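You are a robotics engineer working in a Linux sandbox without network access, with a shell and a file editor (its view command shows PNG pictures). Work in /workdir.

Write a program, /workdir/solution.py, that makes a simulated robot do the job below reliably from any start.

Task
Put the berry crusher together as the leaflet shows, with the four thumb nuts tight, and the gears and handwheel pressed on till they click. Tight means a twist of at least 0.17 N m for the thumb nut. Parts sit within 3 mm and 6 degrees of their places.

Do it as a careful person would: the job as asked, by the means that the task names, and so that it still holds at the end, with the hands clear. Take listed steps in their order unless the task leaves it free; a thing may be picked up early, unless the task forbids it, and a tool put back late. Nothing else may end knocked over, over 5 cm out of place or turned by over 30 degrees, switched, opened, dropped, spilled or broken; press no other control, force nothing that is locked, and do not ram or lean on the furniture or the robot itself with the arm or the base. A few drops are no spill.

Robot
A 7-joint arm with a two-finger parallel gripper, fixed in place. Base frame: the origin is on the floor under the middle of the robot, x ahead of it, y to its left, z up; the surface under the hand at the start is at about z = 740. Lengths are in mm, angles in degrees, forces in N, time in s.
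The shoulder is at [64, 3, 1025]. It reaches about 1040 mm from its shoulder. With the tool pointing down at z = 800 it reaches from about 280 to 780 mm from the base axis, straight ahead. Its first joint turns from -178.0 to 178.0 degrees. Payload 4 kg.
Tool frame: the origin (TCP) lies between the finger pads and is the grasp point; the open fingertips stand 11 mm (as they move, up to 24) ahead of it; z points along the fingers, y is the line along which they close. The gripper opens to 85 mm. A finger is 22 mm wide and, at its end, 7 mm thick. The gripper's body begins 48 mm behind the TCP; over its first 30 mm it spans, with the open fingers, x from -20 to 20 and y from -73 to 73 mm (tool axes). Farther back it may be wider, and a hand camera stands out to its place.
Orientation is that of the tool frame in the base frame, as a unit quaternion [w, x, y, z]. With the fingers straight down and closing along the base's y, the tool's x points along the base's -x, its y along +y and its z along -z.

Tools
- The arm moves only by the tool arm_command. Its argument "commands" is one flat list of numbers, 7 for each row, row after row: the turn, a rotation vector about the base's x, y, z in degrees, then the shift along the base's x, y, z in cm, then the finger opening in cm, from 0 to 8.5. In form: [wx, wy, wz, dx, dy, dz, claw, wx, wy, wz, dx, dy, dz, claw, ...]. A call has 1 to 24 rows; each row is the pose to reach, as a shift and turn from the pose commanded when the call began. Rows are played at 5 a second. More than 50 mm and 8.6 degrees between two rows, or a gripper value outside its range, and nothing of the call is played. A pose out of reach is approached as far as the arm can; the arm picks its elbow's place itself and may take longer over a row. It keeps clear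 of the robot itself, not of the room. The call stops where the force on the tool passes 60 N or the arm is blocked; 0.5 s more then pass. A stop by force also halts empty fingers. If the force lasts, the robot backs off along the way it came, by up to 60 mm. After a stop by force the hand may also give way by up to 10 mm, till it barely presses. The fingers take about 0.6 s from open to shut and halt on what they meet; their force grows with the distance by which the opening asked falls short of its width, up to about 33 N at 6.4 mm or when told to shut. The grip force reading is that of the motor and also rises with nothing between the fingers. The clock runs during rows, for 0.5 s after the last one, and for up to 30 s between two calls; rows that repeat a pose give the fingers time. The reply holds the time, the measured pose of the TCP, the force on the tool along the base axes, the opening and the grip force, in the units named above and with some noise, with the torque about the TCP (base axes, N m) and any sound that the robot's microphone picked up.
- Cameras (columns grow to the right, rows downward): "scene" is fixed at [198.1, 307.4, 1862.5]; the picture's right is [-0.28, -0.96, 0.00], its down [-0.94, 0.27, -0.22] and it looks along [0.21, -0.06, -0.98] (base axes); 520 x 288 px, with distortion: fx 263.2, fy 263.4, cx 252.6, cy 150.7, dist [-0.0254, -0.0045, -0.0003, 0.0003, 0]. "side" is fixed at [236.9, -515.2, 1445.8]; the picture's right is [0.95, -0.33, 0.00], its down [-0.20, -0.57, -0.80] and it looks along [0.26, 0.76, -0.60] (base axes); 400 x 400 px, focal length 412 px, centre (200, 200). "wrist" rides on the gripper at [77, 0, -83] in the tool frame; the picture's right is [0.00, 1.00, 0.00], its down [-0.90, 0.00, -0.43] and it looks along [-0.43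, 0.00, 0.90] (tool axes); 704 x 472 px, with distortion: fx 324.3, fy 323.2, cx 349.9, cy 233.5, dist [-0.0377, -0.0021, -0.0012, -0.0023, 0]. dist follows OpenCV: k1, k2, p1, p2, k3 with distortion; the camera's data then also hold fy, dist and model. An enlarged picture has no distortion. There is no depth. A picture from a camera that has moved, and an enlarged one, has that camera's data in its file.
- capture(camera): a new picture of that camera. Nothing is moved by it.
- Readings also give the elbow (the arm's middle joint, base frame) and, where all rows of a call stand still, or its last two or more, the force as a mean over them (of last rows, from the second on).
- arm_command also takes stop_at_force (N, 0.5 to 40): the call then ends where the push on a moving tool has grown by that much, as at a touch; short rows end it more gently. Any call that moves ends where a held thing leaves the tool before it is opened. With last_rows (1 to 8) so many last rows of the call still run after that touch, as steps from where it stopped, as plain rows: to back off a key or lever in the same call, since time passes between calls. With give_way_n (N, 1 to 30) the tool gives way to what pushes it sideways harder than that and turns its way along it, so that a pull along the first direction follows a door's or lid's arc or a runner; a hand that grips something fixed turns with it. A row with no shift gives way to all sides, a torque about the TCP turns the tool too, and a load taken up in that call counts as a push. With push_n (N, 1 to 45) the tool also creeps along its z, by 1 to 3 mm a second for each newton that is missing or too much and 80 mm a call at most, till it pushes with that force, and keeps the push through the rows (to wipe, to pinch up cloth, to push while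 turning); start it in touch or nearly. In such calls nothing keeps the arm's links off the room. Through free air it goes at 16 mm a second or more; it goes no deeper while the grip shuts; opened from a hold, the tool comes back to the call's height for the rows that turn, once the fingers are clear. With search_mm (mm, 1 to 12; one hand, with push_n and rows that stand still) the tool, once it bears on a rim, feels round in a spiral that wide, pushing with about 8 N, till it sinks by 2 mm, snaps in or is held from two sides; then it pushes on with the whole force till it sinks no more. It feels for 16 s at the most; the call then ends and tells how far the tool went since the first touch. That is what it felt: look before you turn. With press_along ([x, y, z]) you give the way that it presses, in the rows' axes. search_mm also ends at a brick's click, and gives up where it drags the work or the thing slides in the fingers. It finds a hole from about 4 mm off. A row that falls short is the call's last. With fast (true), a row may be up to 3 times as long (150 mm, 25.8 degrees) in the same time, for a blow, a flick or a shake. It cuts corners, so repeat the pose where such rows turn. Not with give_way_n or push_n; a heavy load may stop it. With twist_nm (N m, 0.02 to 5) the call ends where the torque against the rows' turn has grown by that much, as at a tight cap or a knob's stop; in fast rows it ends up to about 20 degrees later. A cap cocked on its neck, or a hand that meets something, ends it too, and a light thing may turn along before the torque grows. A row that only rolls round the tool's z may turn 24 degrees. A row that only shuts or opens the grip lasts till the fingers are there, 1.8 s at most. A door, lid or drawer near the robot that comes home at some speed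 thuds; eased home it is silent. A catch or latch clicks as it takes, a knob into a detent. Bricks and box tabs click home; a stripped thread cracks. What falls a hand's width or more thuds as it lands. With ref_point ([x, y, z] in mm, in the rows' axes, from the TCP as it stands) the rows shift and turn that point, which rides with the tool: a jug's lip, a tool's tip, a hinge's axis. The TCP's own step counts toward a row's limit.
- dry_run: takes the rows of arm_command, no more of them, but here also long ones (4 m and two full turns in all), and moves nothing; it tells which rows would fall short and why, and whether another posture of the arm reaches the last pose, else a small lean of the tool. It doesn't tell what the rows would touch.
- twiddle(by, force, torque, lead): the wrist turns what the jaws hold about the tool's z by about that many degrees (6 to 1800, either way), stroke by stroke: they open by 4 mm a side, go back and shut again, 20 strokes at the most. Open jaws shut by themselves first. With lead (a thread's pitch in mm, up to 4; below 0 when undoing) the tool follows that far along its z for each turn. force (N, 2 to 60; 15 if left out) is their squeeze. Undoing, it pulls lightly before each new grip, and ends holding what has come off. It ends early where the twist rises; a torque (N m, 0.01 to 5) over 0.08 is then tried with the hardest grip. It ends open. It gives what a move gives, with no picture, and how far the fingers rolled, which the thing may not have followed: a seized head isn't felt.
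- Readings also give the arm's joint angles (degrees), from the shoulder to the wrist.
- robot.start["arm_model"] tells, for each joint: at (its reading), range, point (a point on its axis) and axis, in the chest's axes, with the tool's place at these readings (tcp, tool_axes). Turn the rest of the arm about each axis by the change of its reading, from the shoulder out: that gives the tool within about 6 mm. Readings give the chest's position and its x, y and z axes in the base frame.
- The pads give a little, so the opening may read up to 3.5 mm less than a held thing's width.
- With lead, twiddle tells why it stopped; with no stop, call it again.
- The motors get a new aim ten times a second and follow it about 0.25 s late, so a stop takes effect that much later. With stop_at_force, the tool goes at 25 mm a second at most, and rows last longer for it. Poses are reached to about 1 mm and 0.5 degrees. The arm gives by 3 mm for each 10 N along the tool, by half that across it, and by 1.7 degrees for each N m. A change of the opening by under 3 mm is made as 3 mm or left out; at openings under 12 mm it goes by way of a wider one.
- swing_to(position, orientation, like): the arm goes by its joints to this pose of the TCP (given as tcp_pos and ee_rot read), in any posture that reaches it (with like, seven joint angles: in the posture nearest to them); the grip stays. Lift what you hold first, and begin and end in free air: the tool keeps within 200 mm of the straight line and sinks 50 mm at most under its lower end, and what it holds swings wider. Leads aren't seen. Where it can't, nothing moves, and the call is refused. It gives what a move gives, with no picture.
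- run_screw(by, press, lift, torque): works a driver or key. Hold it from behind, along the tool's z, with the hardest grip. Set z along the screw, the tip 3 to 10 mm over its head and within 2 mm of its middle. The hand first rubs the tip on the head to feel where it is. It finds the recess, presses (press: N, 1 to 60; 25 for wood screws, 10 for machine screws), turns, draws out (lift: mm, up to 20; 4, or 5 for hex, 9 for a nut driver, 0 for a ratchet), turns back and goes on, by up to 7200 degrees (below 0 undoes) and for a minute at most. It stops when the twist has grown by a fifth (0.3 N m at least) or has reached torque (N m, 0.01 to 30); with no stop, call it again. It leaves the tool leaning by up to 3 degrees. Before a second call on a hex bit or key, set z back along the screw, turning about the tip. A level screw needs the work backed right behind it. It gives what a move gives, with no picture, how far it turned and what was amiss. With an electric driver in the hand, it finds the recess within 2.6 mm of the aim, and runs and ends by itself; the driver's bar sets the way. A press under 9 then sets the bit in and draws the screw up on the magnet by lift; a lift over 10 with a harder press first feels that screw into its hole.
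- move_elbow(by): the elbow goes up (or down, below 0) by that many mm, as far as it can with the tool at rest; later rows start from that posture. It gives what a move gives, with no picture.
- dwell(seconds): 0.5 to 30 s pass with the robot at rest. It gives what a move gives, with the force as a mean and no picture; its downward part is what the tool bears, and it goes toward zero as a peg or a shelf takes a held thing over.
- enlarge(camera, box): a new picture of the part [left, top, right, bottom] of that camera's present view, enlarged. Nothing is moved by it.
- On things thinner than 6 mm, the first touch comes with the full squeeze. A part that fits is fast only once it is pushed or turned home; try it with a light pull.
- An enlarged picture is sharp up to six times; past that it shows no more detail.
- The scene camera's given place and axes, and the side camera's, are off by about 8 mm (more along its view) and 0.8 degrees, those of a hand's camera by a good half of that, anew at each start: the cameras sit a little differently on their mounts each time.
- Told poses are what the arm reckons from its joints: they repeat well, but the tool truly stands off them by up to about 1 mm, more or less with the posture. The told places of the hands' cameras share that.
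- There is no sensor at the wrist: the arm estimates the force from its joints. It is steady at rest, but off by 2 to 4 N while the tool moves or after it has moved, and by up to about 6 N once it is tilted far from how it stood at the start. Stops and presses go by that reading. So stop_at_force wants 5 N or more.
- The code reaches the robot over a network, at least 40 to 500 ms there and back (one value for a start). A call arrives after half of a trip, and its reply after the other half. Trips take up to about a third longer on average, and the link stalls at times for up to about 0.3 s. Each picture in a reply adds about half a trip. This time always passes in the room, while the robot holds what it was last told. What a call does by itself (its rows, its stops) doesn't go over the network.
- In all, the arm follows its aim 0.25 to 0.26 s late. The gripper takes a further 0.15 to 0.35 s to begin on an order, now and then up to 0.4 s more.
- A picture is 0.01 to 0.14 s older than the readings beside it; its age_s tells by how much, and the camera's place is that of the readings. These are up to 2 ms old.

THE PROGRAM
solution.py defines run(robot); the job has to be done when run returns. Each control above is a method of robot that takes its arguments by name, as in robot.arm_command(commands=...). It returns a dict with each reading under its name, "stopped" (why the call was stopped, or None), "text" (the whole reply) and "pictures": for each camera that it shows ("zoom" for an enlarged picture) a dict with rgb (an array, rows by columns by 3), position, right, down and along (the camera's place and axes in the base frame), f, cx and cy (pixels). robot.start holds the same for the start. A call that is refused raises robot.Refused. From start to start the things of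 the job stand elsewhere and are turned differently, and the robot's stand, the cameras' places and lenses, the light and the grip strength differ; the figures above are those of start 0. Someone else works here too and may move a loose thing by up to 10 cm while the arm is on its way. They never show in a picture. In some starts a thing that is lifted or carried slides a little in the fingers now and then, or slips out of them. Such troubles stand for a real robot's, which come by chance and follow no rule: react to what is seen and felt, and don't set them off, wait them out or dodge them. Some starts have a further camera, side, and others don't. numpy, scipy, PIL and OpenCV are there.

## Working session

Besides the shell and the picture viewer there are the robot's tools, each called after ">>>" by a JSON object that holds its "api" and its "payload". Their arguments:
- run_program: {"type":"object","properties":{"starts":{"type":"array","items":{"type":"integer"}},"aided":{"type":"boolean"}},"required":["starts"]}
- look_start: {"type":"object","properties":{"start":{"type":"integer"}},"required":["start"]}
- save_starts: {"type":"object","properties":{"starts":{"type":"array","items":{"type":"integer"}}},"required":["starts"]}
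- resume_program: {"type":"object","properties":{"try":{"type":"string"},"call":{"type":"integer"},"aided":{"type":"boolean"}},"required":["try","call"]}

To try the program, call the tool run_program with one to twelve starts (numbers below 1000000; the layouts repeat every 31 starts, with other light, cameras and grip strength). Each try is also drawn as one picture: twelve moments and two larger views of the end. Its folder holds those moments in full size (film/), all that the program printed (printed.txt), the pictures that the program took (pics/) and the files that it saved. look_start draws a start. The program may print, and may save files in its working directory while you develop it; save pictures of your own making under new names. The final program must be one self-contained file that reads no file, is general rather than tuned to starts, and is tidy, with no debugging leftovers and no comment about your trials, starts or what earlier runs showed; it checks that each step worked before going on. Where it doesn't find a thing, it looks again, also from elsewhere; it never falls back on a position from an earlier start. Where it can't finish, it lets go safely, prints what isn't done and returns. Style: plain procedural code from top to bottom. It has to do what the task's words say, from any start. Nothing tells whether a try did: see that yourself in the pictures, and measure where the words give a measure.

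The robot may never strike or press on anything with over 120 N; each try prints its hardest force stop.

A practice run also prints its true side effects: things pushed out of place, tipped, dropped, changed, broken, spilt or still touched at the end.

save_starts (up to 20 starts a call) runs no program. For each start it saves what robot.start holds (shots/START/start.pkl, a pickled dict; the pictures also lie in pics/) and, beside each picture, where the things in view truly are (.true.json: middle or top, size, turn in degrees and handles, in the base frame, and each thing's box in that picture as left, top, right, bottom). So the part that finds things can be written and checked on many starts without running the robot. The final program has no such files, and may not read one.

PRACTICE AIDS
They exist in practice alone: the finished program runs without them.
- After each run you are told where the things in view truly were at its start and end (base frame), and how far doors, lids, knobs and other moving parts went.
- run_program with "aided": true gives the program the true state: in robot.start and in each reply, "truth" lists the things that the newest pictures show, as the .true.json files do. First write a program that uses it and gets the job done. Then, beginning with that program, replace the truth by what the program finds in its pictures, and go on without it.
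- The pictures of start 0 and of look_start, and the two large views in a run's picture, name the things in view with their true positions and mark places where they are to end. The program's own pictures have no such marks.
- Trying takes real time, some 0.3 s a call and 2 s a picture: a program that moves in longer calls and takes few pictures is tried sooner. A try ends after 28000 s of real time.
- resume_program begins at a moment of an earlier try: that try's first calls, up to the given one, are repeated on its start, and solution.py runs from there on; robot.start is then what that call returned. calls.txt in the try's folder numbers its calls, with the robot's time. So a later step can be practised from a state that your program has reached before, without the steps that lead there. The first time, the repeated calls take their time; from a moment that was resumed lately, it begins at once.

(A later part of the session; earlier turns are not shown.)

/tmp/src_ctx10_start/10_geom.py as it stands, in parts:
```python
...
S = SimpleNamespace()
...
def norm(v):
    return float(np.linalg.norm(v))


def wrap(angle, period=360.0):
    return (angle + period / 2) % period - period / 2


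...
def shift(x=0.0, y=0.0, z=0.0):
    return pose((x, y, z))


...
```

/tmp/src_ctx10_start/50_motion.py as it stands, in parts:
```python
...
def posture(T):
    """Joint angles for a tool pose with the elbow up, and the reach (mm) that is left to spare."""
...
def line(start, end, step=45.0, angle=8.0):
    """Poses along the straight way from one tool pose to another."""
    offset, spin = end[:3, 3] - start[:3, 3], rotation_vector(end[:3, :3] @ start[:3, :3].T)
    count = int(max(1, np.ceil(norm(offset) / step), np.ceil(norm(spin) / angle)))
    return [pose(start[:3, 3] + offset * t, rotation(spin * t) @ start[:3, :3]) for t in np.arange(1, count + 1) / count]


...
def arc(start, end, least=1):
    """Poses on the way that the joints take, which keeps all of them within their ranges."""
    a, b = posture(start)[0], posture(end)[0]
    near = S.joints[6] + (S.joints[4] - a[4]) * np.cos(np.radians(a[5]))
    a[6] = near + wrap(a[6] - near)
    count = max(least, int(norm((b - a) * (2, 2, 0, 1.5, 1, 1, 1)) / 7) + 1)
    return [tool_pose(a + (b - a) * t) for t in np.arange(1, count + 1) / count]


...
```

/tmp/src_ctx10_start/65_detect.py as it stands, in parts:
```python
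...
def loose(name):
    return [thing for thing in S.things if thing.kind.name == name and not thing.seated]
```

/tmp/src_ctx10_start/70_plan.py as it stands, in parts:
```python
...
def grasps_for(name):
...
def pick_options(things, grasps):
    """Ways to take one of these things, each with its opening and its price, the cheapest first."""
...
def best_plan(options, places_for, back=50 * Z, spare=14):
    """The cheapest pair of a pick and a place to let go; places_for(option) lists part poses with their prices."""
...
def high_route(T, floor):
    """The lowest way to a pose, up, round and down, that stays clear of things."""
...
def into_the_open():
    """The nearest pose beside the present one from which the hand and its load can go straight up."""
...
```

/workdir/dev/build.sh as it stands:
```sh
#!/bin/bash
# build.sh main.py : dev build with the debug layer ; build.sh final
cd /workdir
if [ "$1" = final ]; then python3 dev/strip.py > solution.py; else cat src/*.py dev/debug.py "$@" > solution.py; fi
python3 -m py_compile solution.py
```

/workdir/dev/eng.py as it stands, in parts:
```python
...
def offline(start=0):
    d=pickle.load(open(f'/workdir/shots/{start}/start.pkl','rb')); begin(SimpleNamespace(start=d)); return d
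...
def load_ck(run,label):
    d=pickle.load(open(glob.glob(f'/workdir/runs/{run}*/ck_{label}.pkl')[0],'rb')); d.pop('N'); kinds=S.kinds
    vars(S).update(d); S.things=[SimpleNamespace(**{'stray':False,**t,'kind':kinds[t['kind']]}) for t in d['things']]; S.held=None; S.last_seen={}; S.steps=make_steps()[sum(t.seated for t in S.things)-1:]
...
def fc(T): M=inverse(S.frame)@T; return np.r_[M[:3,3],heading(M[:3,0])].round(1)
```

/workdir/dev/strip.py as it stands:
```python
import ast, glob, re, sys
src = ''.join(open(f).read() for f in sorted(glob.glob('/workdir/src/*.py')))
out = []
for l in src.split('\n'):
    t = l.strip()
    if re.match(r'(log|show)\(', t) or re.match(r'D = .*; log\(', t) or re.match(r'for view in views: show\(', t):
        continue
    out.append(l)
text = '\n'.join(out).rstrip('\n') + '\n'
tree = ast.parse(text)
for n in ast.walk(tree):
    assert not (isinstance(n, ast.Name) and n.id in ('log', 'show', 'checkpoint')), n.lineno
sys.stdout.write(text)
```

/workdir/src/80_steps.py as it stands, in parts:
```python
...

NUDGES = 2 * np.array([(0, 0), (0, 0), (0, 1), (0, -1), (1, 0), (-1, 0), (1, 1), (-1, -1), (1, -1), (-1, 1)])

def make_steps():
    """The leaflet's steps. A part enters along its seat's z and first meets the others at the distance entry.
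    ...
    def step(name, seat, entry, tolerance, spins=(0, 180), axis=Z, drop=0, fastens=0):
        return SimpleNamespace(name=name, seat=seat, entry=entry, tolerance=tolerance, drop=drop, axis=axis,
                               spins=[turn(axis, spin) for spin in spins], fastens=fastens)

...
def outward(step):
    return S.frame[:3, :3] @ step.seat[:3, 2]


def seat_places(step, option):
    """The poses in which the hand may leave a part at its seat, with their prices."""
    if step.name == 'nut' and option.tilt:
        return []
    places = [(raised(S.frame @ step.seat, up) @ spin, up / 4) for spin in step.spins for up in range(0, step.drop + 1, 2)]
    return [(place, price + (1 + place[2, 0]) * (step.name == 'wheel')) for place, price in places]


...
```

View /tmp/a.png

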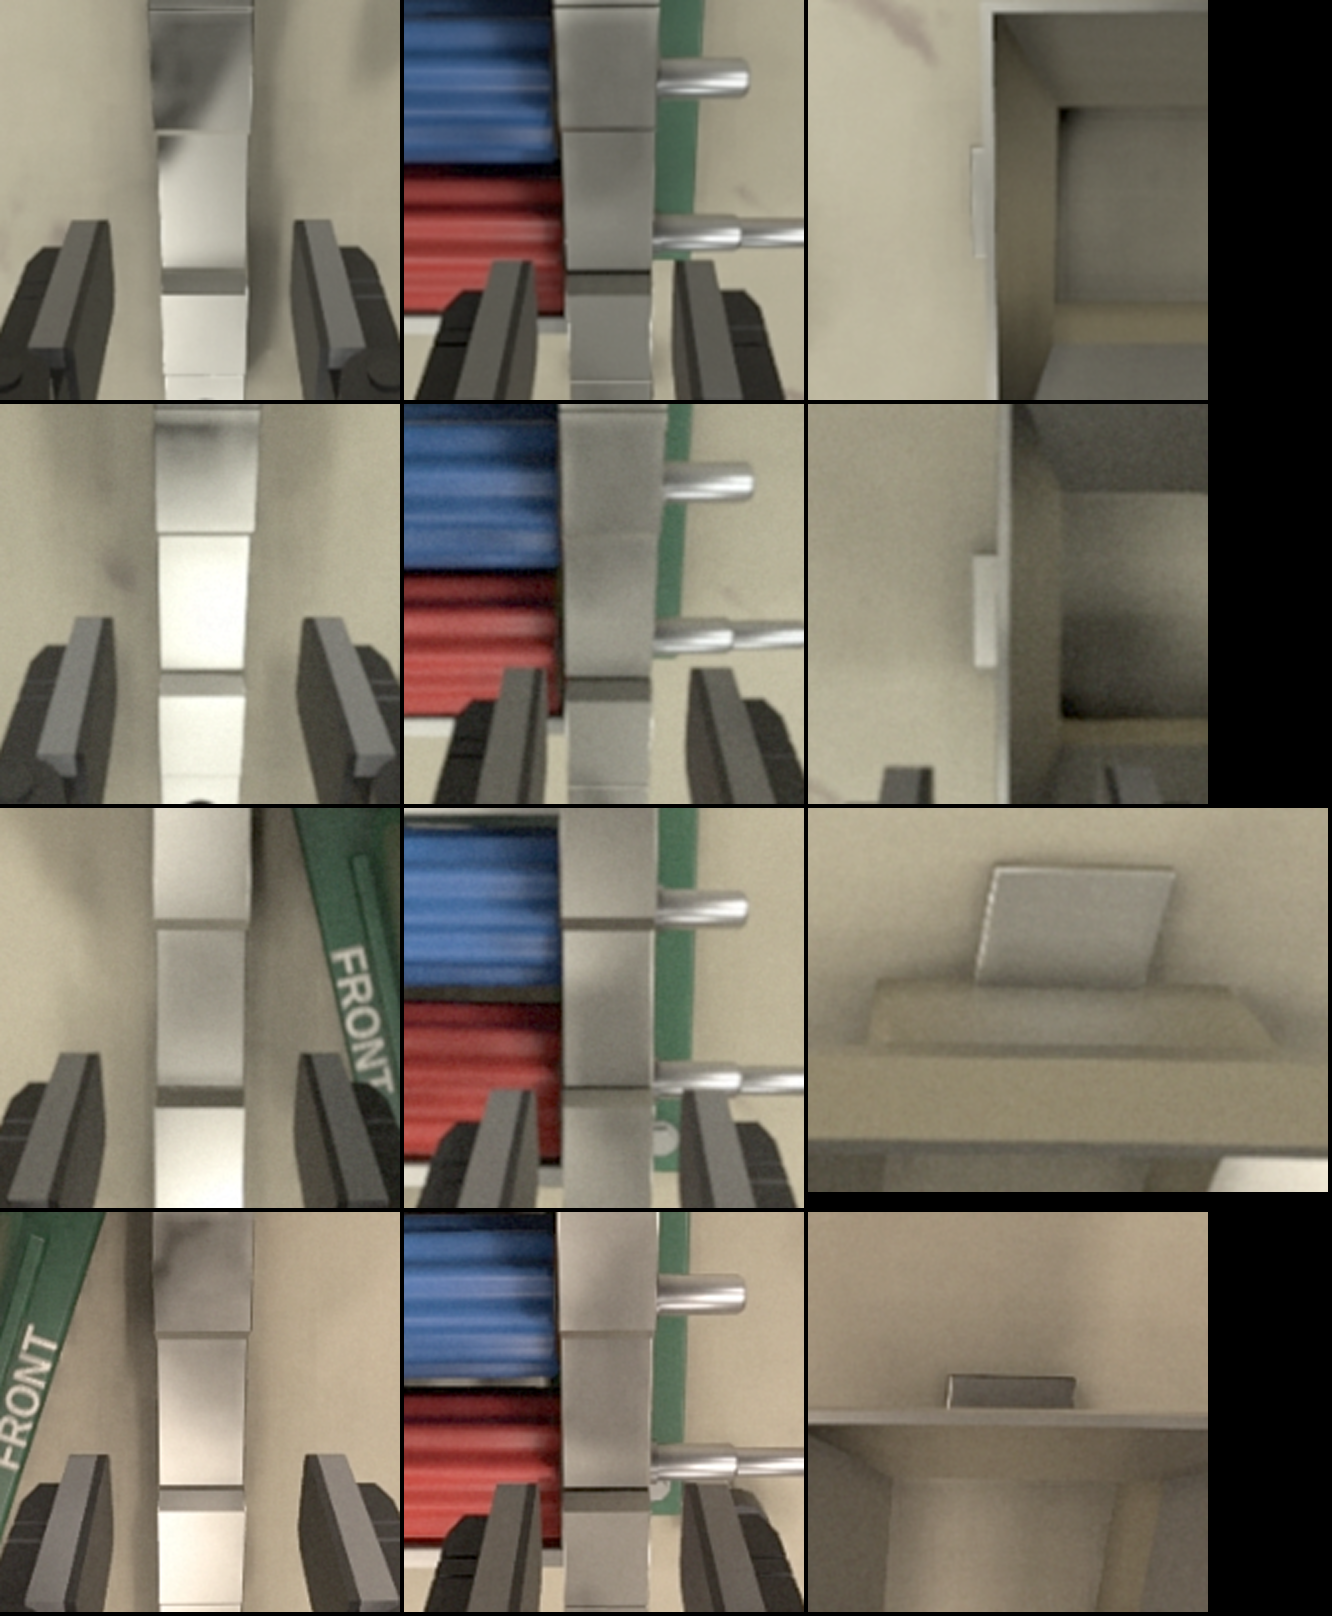

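```bash
cd /workdir && grep -n -B12 -A6 "TROUBLE the hand did not get through (out" runs/025_start98/log.txt | cut -c1-420; grep -h "resync\|UNWIND" runs/025*/log.txt | cut -c1-120 | sort | uniq -c | sort -rn | head -30; grep -c CAUGHT runs/025*/log.txt; grep -h "out of reach\|fell short\|falls short" runs/025*/log.txt | cut -c1-260 | head
```

```text
251-  grip [-0.3, -0.2, -0.3] [0.1, -0.3, 0.3] 0.8
252-  frame [-0.01, -0.26, 0.13] 0.06 0.6
253-  lined [-0.11, 0.21, 30.22] [0.09, 0.06, -0.54]
254-   view 86 call 254
255-  grip [-0.2, -0.0, -0.2] [0.1, -0.1, 0.2] 0.71
256-  LOWERED [0.68, 0.06, 0.27] 0.39 up 0.13
257-   view 87 call 257
258-  frame [-0.23, 0.26, 0.06] -0.02 0.56
259-  SEAT red roller [-0.84, 0.53, -0.59] [-0.12, 0.64, -0.45] 0.46
260-== checkpoint s7 call 257 t 414.2 j [28.0, 36.0, 17.0, 141.0, -122.0, 57.0, 66.0]
261-PLAN guard 0 25.8 0.0 [-0.0, -0.0, -1.0] [[0.0, -0.0, -1.0], [-0.0, 47.8, 132.79]]
262-   >> 260 arm_command out of reach, approached as far as the arm can: row 20 (row 20: joint 6, 7 at its end (1 is at the shoulder); short by 21.0 mm and 6.0 degrees)
263:TROUBLE the hand did not get through (out of reach) 25.9 [-203.96, -53.67, 234.02] [35.0, 75.0, -116.0, 87.0, -95.0, -118.0, 176.0]
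264-PLAN guard 0 25.8 0.0 [-0.0, -0.0, -1.0] [[0.0, -0.0, -1.0], [-0.0, 47.8, 132.79]]
265-   >> 262 arm_command out of reach, approached as far as the arm can: row 1 (row 1: joint 6, 7 at its end (1 is at the shoulder); short by 22.0 mm and 0.0 degrees)
266-   >> 263 arm_command out of reach, approached as far as the arm can: row 1 (row 1: joint 6, 7 at its end (1 is at the shoulder); short by 12.0 mm and 0.0 degrees)
267-   UNWIND [34.6, 70.7, -115.7, 85.2, -98.1, -117.5, 175.4] 266.42
268-   view 88 call 266
269-  refit [0.86, -0.13, 0.02] -0.02 z 0.02 met 0.96
      1    UNWIND [81.5, 35.6, 74.2, 75.2, -37.9, 86.2, -120.5] 330.62
      1    UNWIND [69.8, 38.3, 75.6, 72.0, -41.1, 88.5, -119.6] 330.64
      1    UNWIND [67.0, -2.8, 29.2, 122.5, 14.3, 15.0, 82.1] 331.13
      1    UNWIND [49.7, 43.3, 73.4, 61.5, -45.4, 92.9, -122.4] 331.09
      1    UNWIND [44.5, -2.3, 8.2, 122.1, 4.5, 14.8, 92.3] 331.68
      1    UNWIND [34.6, 70.7, -115.7, 85.2, -98.1, -117.5, 175.4] 266.42
      1    UNWIND [32.6, 54.5, 65.0, 25.5, -55.3, 117.5, -98.7] 330.72
      1    UNWIND [-51.3, 11.9, -96.0, 120.2, 28.5, 17.4, 71.2] 330.85
runs/025_start100/log.txt:0
runs/025_start101/log.txt:0
runs/025_start102/log.txt:5
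runs/025_start103/log.txt:11
runs/025_start104/log.txt:5
runs/025_start97/log.txt:0
runs/025_start98/log.txt:1
runs/025_start99/log.txt:5
   >> 260 arm_command out of reach, approached as far as the arm can: row 20 (row 20: joint 6, 7 at its end (1 is at the shoulder); short by 21.0 mm and 6.0 degrees)
TROUBLE the hand did not get through (out of reach) 25.9 [-203.96, -53.67, 234.02] [35.0, 75.0, -116.0, 87.0, -95.0, -118.0, 176.0]
   >> 262 arm_command out of reach, approached as far as the arm can: row 1 (row 1: joint 6, 7 at its end (1 is at the shoulder); short by 22.0 mm and 0.0 degrees)
   >> 263 arm_command out of reach, approached as far as the arm can: row 1 (row 1: joint 6, 7 at its end (1 is at the shoulder); short by 12.0 mm and 0.0 degrees)
```

```bash
cd /workdir && for r in runs/025*; do echo $r; grep "SEAT" $r/log.txt | python3 -c "
import sys,re,numpy as np
for l in sys.stdin:
    m=re.match(r'\s*SEAT (.*?) (\[.*?\]) (\[.*?\]) (.*)',l); d=np.linalg.norm(eval(m[2])); a=np.linalg.norm(eval(m[3]))
    if d>2.0 or a>3 or float(m[4])<0.5: print('   ',l.strip())
"; done; grep -h "twiddled" runs/025_start97/log.txt | head -12; grep -h ">>.*twiddle" runs/025_start97/log.txt | head -6 | cut -c1-330
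```

```text
runs/025_start100
    SEAT blue roller [0.56, -0.16, -0.97] [-0.08, 0.59, 0.33] 0.48
    SEAT guard [-0.34, -0.8, 2.33] [-0.11, 0.27, 0.07] 0.99
    SEAT nut [-1.35, -0.54, -2.35] [-0.0, -1.04, 0.0] 0.85
    SEAT nut [-1.05, -0.27, -1.7] [0.93, -1.41, -0.02] 0.85
runs/025_start101
    SEAT red roller [-0.3, 0.77, -0.75] [-0.07, 0.56, -0.16] 0.48
    SEAT nut [-1.11, 0.81, -1.69] [0.58, -0.12, -0.1] 0.9
    SEAT nut [-0.8, 0.94, -2.1] [0.18, 0.07, 0.08] 0.95
    SEAT nut [-0.92, 1.17, -2.29] [0.11, -1.33, 0.09] 0.86
runs/025_start102
    SEAT bearing [0.15, 1.1, -2.14] [0.46, 0.48, -0.25] 0.85
    SEAT blue roller [-0.75, -0.25, -1.85] [-0.23, 0.7, 0.16] 0.61
    SEAT guard [-1.03, 0.68, 2.1] [-0.06, -0.5, 0.16] 1.0
    SEAT nut [-1.14, 1.28, -2.67] [0.51, -1.4, 0.0] 0.89
    SEAT nut [1.26, 0.7, -2.42] [-1.53, 0.88, 0.11] 0.96
runs/025_start103
    SEAT guard [-1.44, -0.97, -1.59] [0.0, 0.76, -0.19] 1.0
    SEAT nut [-1.35, -0.7, -1.62] [-0.99, 0.17, -0.07] 0.83
runs/025_start104
    SEAT bearing [0.35, -0.99, -1.79] [-0.14, -0.26, -0.24] 0.82
    SEAT blue roller [0.52, -0.68, -0.99] [0.25, 0.45, -0.16] 0.37
    SEAT red roller [-1.15, 1.31, -1.03] [-0.26, 0.03, 0.05] 0.58
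    SEAT nut [-1.35, 0.74, -1.91] [0.44, 0.4, 0.01] 0.87
    SEAT nut [0.84, 0.39, -1.86] [0.57, 1.23, -0.08] 0.83
    SEAT nut [-1.26, 1.24, -1.94] [0.43, -1.29, -0.01] 0.83
    SEAT nut [-0.84, 0.7, -2.06] [-0.1, -1.07, -0.04] 0.94
runs/025_start97
    SEAT red roller [0.81, -0.17, 2.51] [-0.05, -0.76, -0.08] 0.52
    SEAT nut [-1.23, 0.57, -2.05] [0.43, -1.36, 0.05] 0.91
runs/025_start98
    SEAT blue roller [0.08, -0.5, -1.23] [0.15, 0.61, 0.52] 0.4
    SEAT red roller [-0.84, 0.53, -0.59] [-0.12, 0.64, -0.45] 0.46
    SEAT nut [-1.21, 0.34, -2.18] [-0.27, -0.6, 0.1] 0.89
    SEAT nut [1.5, 0.41, -2.28] [-1.02, 1.03, -0.02] 0.92
    SEAT nut [-0.87, 0.82, -1.84] [0.13, -0.99, 0.07] 0.87
    SEAT nut [1.67, 0.46, -2.18] [-0.2, 0.58, 0.04] 0.91
runs/025_start99
    SEAT bearing [-0.29, -1.24, -1.65] [-0.56, 0.32, -0.22] 0.9
    SEAT blue roller [-0.25, 0.21, -1.35] [-0.14, 0.87, -0.04] 0.48
    SEAT nut [-1.17, -0.94, -2.56] [0.47, -1.0, 0.02] 0.89
    SEAT nut [0.14, -1.48, -2.8] [1.2, 1.05, -0.18] 0.91
    SEAT red gear [1.42, -0.06, 2.94] [-0.53, -0.15, -0.27] 0.49
    SEAT hopper [-1.03, -1.03, -1.6] [0.21, -0.18, -0.1] 0.66
  twiddled [0.2, 0.5, 0.83] [0.7, -0.3, 2.4] 37.2 0.72
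  twiddled [0.8, 0.4, 0.93] [0.6, -0.2, 1.9] 37.2 0.72
  twiddled [0.2, 0.3, 2.18] [1.9, -1.8, 2.0] 36.4 0.81
  twiddled [-0.1, 0.2, 2.38] [0.8, -2.1, 1.8] 36.4 0.81
  twiddled [-0.2, -0.5, 0.81] [2.2, -1.0, 1.3] 36.4 0.77
  twiddled [0.1, -0.2, 1.71] [1.5, -1.2, -0.1] 37.2 0.47
  twiddled [-0.4, 0.0, 2.1] [1.9, 0.0, 2.6] 36.4 0.67
  twiddled [-0.3, 0.3, 2.1] [0.8, 0.0, 3.5] 36.4 0.73
  twiddled [-0.6, 0.2, 0.56] [1.5, -1.4, 1.4] 37.6 0.57
  twiddled [0.0, 0.4, 1.63] [0.6, -0.3, 0.2] 37.2 0.36
  twiddled [-0.1, 0.1, 1.95] [0.7, -0.6, 1.0] 37.2 0.36
  twiddled [-0.1, 0.1, 2.05] [2.2, -0.8, 1.5] 36.4 0.11
   >> 388 twiddle fingers rolled: 910.0 / strokes: 6
   >> 389 twiddle fingers rolled: 720.0 / strokes: 5
   >> 390 twiddle fingers rolled: 552.0 / strokes: 6 / stopped: the twist at the wrist rose to the torque asked for
   >> 391 twiddle fingers rolled: 1.0 / strokes: 2 / stopped: the twist at the wrist rose to the torque asked for
   >> 416 twiddle fingers rolled: 940.0 / strokes: 6
   >> 417 twiddle fingers rolled: 720.0 / strokes: 5
```

```bash
cd /workdir && cat > /tmp/h.py <<'E'
exec(open('dev/eng.py').read())
offline(0)
for run in sys.argv[1:]:
    load_ck(run,'s7'); S.shunned=[]; step=make_steps()[7]
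    plan=best_plan(pick_options(loose(step.name), grasps_for(step.name)), lambda option: seat_places(step, option), outward(step) * (step.entry + 32), 5)
    o,place=plan; T=o.thing.T@o.pick@shift(z=-70)
    print(run,S.joints.round(),posture(S.aim)[0].round())
    S.aim=into_the_open(); poses=[S.aim]
    for P in high_route(T,0)+[T]: poses+=line(poses[-1],P,45)
    if run.endswith('98'):
        for P in poses: print('  ',posture(P)[0].round(),fc(P))
    else: print('   min pitch',min(abs(posture(P)[0][5]) for P in poses))
E
python3 /tmp/h.py 025_start98 025_start97 025_start99 025_start100 025_start101 025_start102 025_start103 025_start104; grep -h "checkpoint s[678] " runs/02[25]*/log.txt | cut -c15-; sed -n 255,262p runs/025_start98/calls.txt | cut -c1-200
```

```text
025_start98 [  28.   36.   17.  141. -122.   57.   66.] [  15.   35.    0.  140. -127.   48.   72.]
   [  15.   35.    0.  140. -127.   48.   72.] [ 22.2 -65.9 125.2  12.2]
   [  15.   27.    0.  139. -119.   43.   61.] [ 22.2 -65.9 164.4  12.2]
   [  15.   19.    0.  136.   71.  -39. -132.] [ 22.2 -65.9 203.6  12.2]
   [  15.   13.    0.  133.   83.  -37. -148.] [ 22.2 -65.9 242.8  12.2]
   [  17.   13.    0.  132.   81.  -35. -142.] [ 29.5 -55.1 243.3  13.8]
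   [  18.   13.    0.  131.   79.  -32. -137.] [ 36.1 -44.6 244.1  15.4]
   [  20.   14.    0.  130.   77.  -29. -132.] [ 42.2 -34.6 245.1  17. ]
   [  21.   14.    0.  129.   75.  -27. -127.] [ 47.7 -25.1 246.2  18.7]
   [  22.   14.    0.  127.   73.  -24. -122.] [ 52.5 -16.  247.4  20.6]
   [  24.   15.    0.  126.   71.  -22. -117.] [ 56.6  -7.4 248.7  22.7]
   [  25.   15.    0.  125.   69.  -19. -112.] [ 60.    0.7 250.   25. ]
   [  27.   15.    0.  124.   67.  -17. -107.] [ 62.7   8.3 251.2  27.6]
   [  28.   16.    0.  123.   65.  -14. -102.] [ 64.7  15.4 252.4  30.6]
   [ 30.  16.   0. 122.  63. -12. -96.] [ 66.   21.9 253.5  33.9]
   [ 31.  16.   0. 120.  61.  -9. -91.] [ 66.5  27.8 254.4  37.7]
   [ 32.  17.   0. 119.  59.  -7. -86.] [ 66.2  33.2 255.2  42. ]
   [ 34.  17.   0. 118.  57.  -4. -81.] [ 65.1  38.1 255.8  46.7]
   [ 35.  17.   0. 117.  55.  -1. -76.] [ 63.2  42.3 256.2  51.8]
   [ 37.  18.   0. 116.  53.   1. -71.] [ 60.5  46.  256.4  57.3]
   [ 38.  18.   0. 114.  51.   4. -66.] [ 57.1  49.1 256.3  63. ]
   [ 40.  18.   0. 113.  50.   6. -61.] [ 52.7  51.5 256.1  68.8]
   [ 41.  19.   0. 112.  48.   9. -55.] [ 47.6  53.4 255.5  74.5]
   [ 42.  19.   0. 111.  46.  11. -50.] [ 41.6  54.7 254.8  80.2]
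   [ 44.  19.   0. 110.  44.  14. -45.] [ 34.8  55.3 253.9  85.5]
   [ 45.  20.   0. 109.  42.  16. -40.] [ 27.2  55.3 252.7  90.6]
   [ 47.  20.   0. 107.  40.  19. -35.] [ 18.8  54.7 251.4  95.5]
   [ 48.  20.   0. 106.  38.  21. -30.] [  9.6  53.4 250.  100. ]
   [ 50.  21.   0. 105.  36.  24. -25.] [ -0.4  51.4 248.4 104.3]
   [ 51.  21.   0. 104.  34.  27. -20.] [-11.2  48.7 246.7 108.4]
   [ 53.  21.   0. 103.  32.  29. -15.] [-22.7  45.4 244.9 112.4]
   [ 54.  22.   0. 101.  30.  32.  -9.] [-34.9  41.4 243.1 116.2]
   [ 55.  22.   0. 100.  28.  34.  -4.] [-47.8  36.6 241.4 120.1]
   [57. 22.  0. 99. 26. 37.  1.] [-61.4  31.1 239.6 124. ]
   [58. 23.  0. 98. 24. 39.  6.] [-75.5  24.9 238.  127.9]
   [60. 23.  0. 97. 22. 42. 11.] [-90.3  17.9 236.6 131.9]
   [61. 23.  0. 96. 20. 44. 16.] [-105.5   10.2  235.3  136.1]
   [63. 23.  0. 94. 18. 47. 21.] [-121.2    1.6  234.3  140.4]
   [64. 24.  0. 93. 16. 49. 26.] [-137.2   -7.7  233.5  144.9]
   [65. 24.  0. 92. 14. 52. 32.] [-153.6  -17.8  233.1  149.6]
   [67. 24.  0. 91. 12. 54. 37.] [-170.3  -28.6  233.1  154.6]
   [68. 25.  0. 90. 10. 57. 42.] [-187.1  -40.3  233.4  159.7]
   [70. 25.  0. 89.  8. 60. 47.] [-204.1  -52.8  234.2  165. ]
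   [71. 25.  0. 87.  6. 62. 52.] [-221.   -66.   235.6  170.4]
   [73. 26.  0. 86.  4. 65. 57.] [-237.9  -79.9  237.4  176.1]
   [74. 26.  0. 85.  2. 67. 62.] [-254.6  -94.7  239.8 -178.2]
   [75. 26.  0. 84. -0. 70. 67.] [-271.1 -110.1  242.8 -172.4]
   [75. 29.  0. 88. -0. 63. 67.] [-271.1 -110.1  202.8 -172.4]
   [75. 31.  0. 92. -0. 57. 67.] [-271.1 -110.1  162.8 -172.4]
   [75. 35.  0. 95. -0. 51. 67.] [-271.1 -110.1  122.8 -172.4]
025_start97 [   1.   39.   -3.  139. -130.   53.   84.] [   4.   39.    0.  139. -129.   54.   83.]
   min pitch 44.10722814637625
025_start99 [ 37.  41. -20. 134. 120.  62. 105.] [ 52.  38.   0. 135. 124.  51.  96.]
   min pitch 43.46542065177016
025_start100 [ 32.  42. -17. 128. 116.  59. 115.] [ 44.  40.   0. 129. 118.  49. 108.]
   min pitch 43.83238186712964
025_start101 [ 37.  27.   1. 143.  -1. -36.  97.] [ 37.  28.   0. 143.  -3. -36.  98.]
   min pitch 1.4418184346755691
025_start102 [ 38.  28.   1. 142.  -3. -35.  98.] [ 37.  28.   0. 143.  -4. -36.  99.]
   min pitch 0.051751113616920225
025_start103 [ 76.  42.  -7. 137. 114.  63. 109.] [ 81.  42.   0. 138. 114.  58. 106.]
   min pitch 52.40983783943758
025_start104 [ 41.  28.   6. 143.  14. -36.  83.] [ 37.  28.   0. 142.  10. -35.  87.]
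   min pitch 1.3679504784428942
s6 call 219 t 336.4 j [54.0, 61.0, 28.0, 43.0, -8.0, 97.0, -78.0]
s7 call 245 t 375.9 j [39.0, 28.0, 10.0, 142.0, 17.0, -36.0, 84.0]
s8 call 342 t 587.9 j [40.0, 29.0, 18.0, 77.0, -19.0, 69.0, -84.0]
s6 call 274 t 502.9 j [46.0, 62.0, 29.0, 39.0, -20.0, 101.0, -72.0]
s7 call 300 t 545.9 j [42.0, 28.0, 7.0, 143.0, 1.0, -36.0, 93.0]
s8 call 326 t 593.7 j [55.0, 46.0, 37.0, 68.0, -27.0, 74.0, -64.0]
s6 call 212 t 382.6 j [43.0, 52.0, 24.0, 58.0, -15.0, 83.0, -68.0]
s7 call 237 t 425.0 j [4.0, 38.0, 1.0, 139.0, -128.0, 54.0, 82.0]
s8 call 271 t 485.9 j [50.0, 47.0, 36.0, 66.0, -26.0, 74.0, -60.0]
s6 call 200 t 330.7 j [50.0, 61.0, 24.0, 42.0, -17.0, 100.0, -79.0]
s7 call 226 t 371.5 j [-24.0, 53.0, -57.0, 139.0, 0.0, -28.0, -44.0]
s8 call 258 t 426.0 j [53.0, 43.0, 22.0, 69.0, -16.0, 70.0, -76.0]
s6 call 195 t 312.1 j [53.0, 62.0, 37.0, 41.0, -27.0, 102.0, -74.0]
s7 call 221 t 351.8 j [31.0, 27.0, -8.0, 142.0, 6.0, -34.0, 93.0]
s8 call 266 t 448.1 j [66.0, 49.0, 50.0, 70.0, -36.0, 77.0, -63.0]
s6 call 205 t 345.6 j [38.0, 58.0, 48.0, 54.0, -38.0, 92.0, -92.0]
s7 call 244 t 423.6 j [30.0, 23.0, 22.0, 88.0, -20.0, 66.0, -82.0]
s8 call 270 t 474.0 j [33.0, 47.0, 25.0, 62.0, -19.0, 74.0, -101.0]
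s6 call 198 t 309.0 j [43.0, 61.0, 17.0, 39.0, -10.0, 100.0, -78.0]
s7 call 228 t 351.1 j [50.0, 28.0, 17.0, 143.0, 9.0, -36.0, 84.0]
s8 call 258 t 396.0 j [50.0, 45.0, 27.0, 68.0, -20.0, 72.0, -69.0]
s6 call 215 t 454.5 j [48.0, 61.0, 19.0, 41.0, -13.0, 100.0, -79.0]
s7 call 241 t 502.6 j [17.0, 31.0, -27.0, 142.0, -12.0, -36.0, -67.0]
s8 call 271 t 567.2 j [56.0, 44.0, 28.0, 69.0, -20.0, 72.0, -73.0]
s6 call 306 t 522.1 j [46.0, 60.0, 12.0, 41.0, -7.0, 99.0, -83.0]
s7 call 333 t 564.0 j [53.0, 29.0, 23.0, 143.0, 28.0, -39.0, 68.0]
s8 call 359 t 610.0 j [49.0, 43.0, 14.0, 69.0, -11.0, 70.0, -80.0]
s6 call 227 t 450.4 j [43.0, 62.0, 19.0, 38.0, -12.0, 101.0, -76.0]
s7 call 252 t 497.5 j [22.0, 30.0, -20.0, 142.0, -19.0, -38.0, -64.0]
s8 call 278 t 556.3 j [47.0, 44.0, 21.0, 68.0, -16.0, 72.0, -72.0]
s6 call 222 t 373.9 j [22.0, 60.0, 20.0, 41.0, -17.0, 92.0, -98.0]
s7 call 258 t 434.9 j [32.0, 42.0, -17.0, 128.0, 116.0, 59.0, 115.0]
s8 call 288 t 485.9 j [20.0, 51.0, 9.0, 52.0, -8.0, 78.0, -102.0]
s6 call 209 t 398.3 j [48.0, 63.0, 33.0, 39.0, -22.0, 102.0, -72.0]
s7 call 239 t 447.8 j [37.0, 27.0, 1.0, 143.0, -1.0, -36.0, 97.0]
s8 call 269 t 511.6 j [44.0, 43.0, 15.0, 68.0, -12.0, 70.0, -74.0]
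s6 call 219 t 394.4 j [50.0, 62.0, 35.0, 41.0, -22.0, 101.0, -72.0]
s7 call 245 t 438.8 j [38.0, 28.0, 1.0, 142.0, -3.0, -35.0, 98.0]
s8 call 319 t 616.6 j [5.0, 63.0, -32.0, 50.0, -9.0, 87.0, 112.0]
s6 call 206 t 321.8 j [52.0, 61.0, 18.0, 40.0, -14.0, 100.0, -85.0]
s7 call 239 t 377.4 j [76.0, 42.0, -7.0, 137.0, 114.0, 63.0, 109.0]
s8 call 269 t 427.4 j [59.0, 43.0, 23.0, 70.0, -17.0, 70.0, -81.0]
s6 call 218 t 369.6 j [49.0, 61.0, 24.0, 41.0, -18.0, 101.0, -79.0]
s7 call 245 t 413.6 j [41.0, 28.0, 6.0, 143.0, 14.0, -36.0, 83.0]
s8 call 274 t 472.2 j [49.0, 43.0, 15.0, 69.0, -12.0, 70.0, -79.0]
s6 call 232 t 442.5 j [46.0, 53.0, 30.0, 58.0, -20.0, 83.0, -65.0]
s7 call 257 t 482.0 j [1.0, 39.0, -3.0, 139.0, -130.0, 53.0, 84.0]
s8 call 283 t 530.4 j [43.0, 45.0, 22.0, 65.0, -16.0, 73.0, -67.0]
s6 call 231 t 377.1 j [55.0, 64.0, 45.0, 42.0, -33.0, 103.0, -72.0]
s7 call 257 t 414.2 j [28.0, 36.0, 17.0, 141.0, -122.0, 57.0, 66.0]
s8 call 296 t 503.4 j [53.0, 43.0, 21.0, 69.0, -15.0, 71.0, -77.0]
s6 call 328 t 548.0 j [44.0, 65.0, 70.0, 55.0, -57.0, 99.0, -83.0]
s7 call 382 t 666.4 j [37.0, 41.0, -20.0, 134.0, 120.0, 62.0, 105.0]
s8 call 408 t 712.3 j [25.0, 46.0, 5.0, 61.0, -4.0, 73.0, -110.0]
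255 412.8 s arm_command
256 414.2 s arm_command
257 414.2 s capture
258 424.9 s arm_command
259 430.2 s arm_command
260 434.9 s arm_command
261 437.4 s dwell
262 447.1 s arm_command
```

```bash
cd /workdir && python3 - <<'E'
p='src/50_motion.py'; s=open(p).read()
old='''    a, b = posture(start)[0], posture(end)[0]
'''
assert old in s
s=s.replace(old,old+'''    if abs(wrap(a[4] - S.joints[4])) > 110:
        a[4:] = wrap(a[4] + 180), -a[5], a[6] + 180
''')
open(p,'w').write(s)
p='src/80_steps.py'; s=open(p).read()
s=s.replace("[(0, 0), (0, 0), (0, 1), (0, -1), (1, 0), (-1, 0), (1, 1), (-1, -1), (1, -1), (-1, 1)]","[(0, 0), (0, 0), (1, 0), (-1, 0), (0, 1), (0, -1), (1, 1), (-1, -1), (1, -1), (-1, 1), (2, 0), (-2, 0)]")
open(p,'w').write(s)
E
python3 /tmp/h.py 025_start98 025_start97 025_start101 025_start104 | awk 'NR%4==1 || /min|start/'; python3 dev/m2.py 0 025_start98 025_start101
```

```text
025_start98 [  28.   36.   17.  141. -122.   57.   66.] [  15.   35.    0.  140. -127.   48.   72.]
   [  18.   20.    0.  135. -105.   40.   49.] [ -2.4 -58.8 206.9  19.3]
   [ 27.  21.   0. 127. -88.  44.  52.] [-97.8 -53.  216.3  46.9]
   [ 36.  23.   0. 120. -71.  48.  55.] [-175.7  -74.5  214.7   74.7]
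   [ 45.  24.   0. 112. -55.  51.  58.] [-226.6 -106.6  205.1  103.5]
   [ 55.  25.   0. 105. -38.  55.  61.] [-251.4 -131.5  193.7  132.5]
   [ 64.  27.   0.  97. -21.  59.  64.] [-260.2 -136.5  188.3  159.5]
   [73. 28.  0. 90. -4. 62. 67.] [-267.7 -117.9  197.4 -177.5]
025_start97 [   1.   39.   -3.  139. -130.   53.   84.] [   4.   39.    0.  139. -129.   54.   83.]
   min pitch 44.10722814637625
025_start101 [ 37.  27.   1. 143.  -1. -36.  97.] [ 37.  28.   0. 143.  -3. -36.  98.]
   min pitch 1.4418184346755691
025_start104 [ 41.  28.   6. 143.  14. -36.  83.] [ 37.  28.   0. 142.  10. -35.  87.]
   min pitch 1.3679504784428942
025_start98 pan:31/10@30/1.1s bearin:24/12@23/1.0s bearin:21/12@20/0.9s bearin:21/12@20/1.2s bearin:43/12@42/2.5s blue r:20/18/1.0s red ro:32/18/1.6s guard:37/5@36/1.8s guard:33/5@32/1.7s bar:32/19/1.7s nut:48/15@2/3.2s nut:24/19/1.6s nut:22/19/1.1s blue g:26/12@25/1.2s red ge:51/18/3.6s wheel:39/19/2.3s hopper:26/18/1.0s
025_start101 pan:34/10@33/1.4s bearin:30/12@29/1.6s bearin:18/12@17/0.9s bearin:48/12@47/2.7s bearin:27/12@26/1.3s blue r:21/18/0.9s red ro:21/18/0.8s guard:42/5@41/2.0s guard:36/5@35/1.8s bar:32/19/1.6s bar:37/18/1.8s nut:47/19/3.3s nut:31/18/1.9s nut:23/19/1.1s nut:18/19/0.8s blue g:30/12@29/1.8s red ge:26/18/1.8s wheel:20/18/0.9s hopper:34/18/0.9s
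```

```bash
cd /workdir && dev/build.sh dev/t7.py
```

```text
(no output)
```

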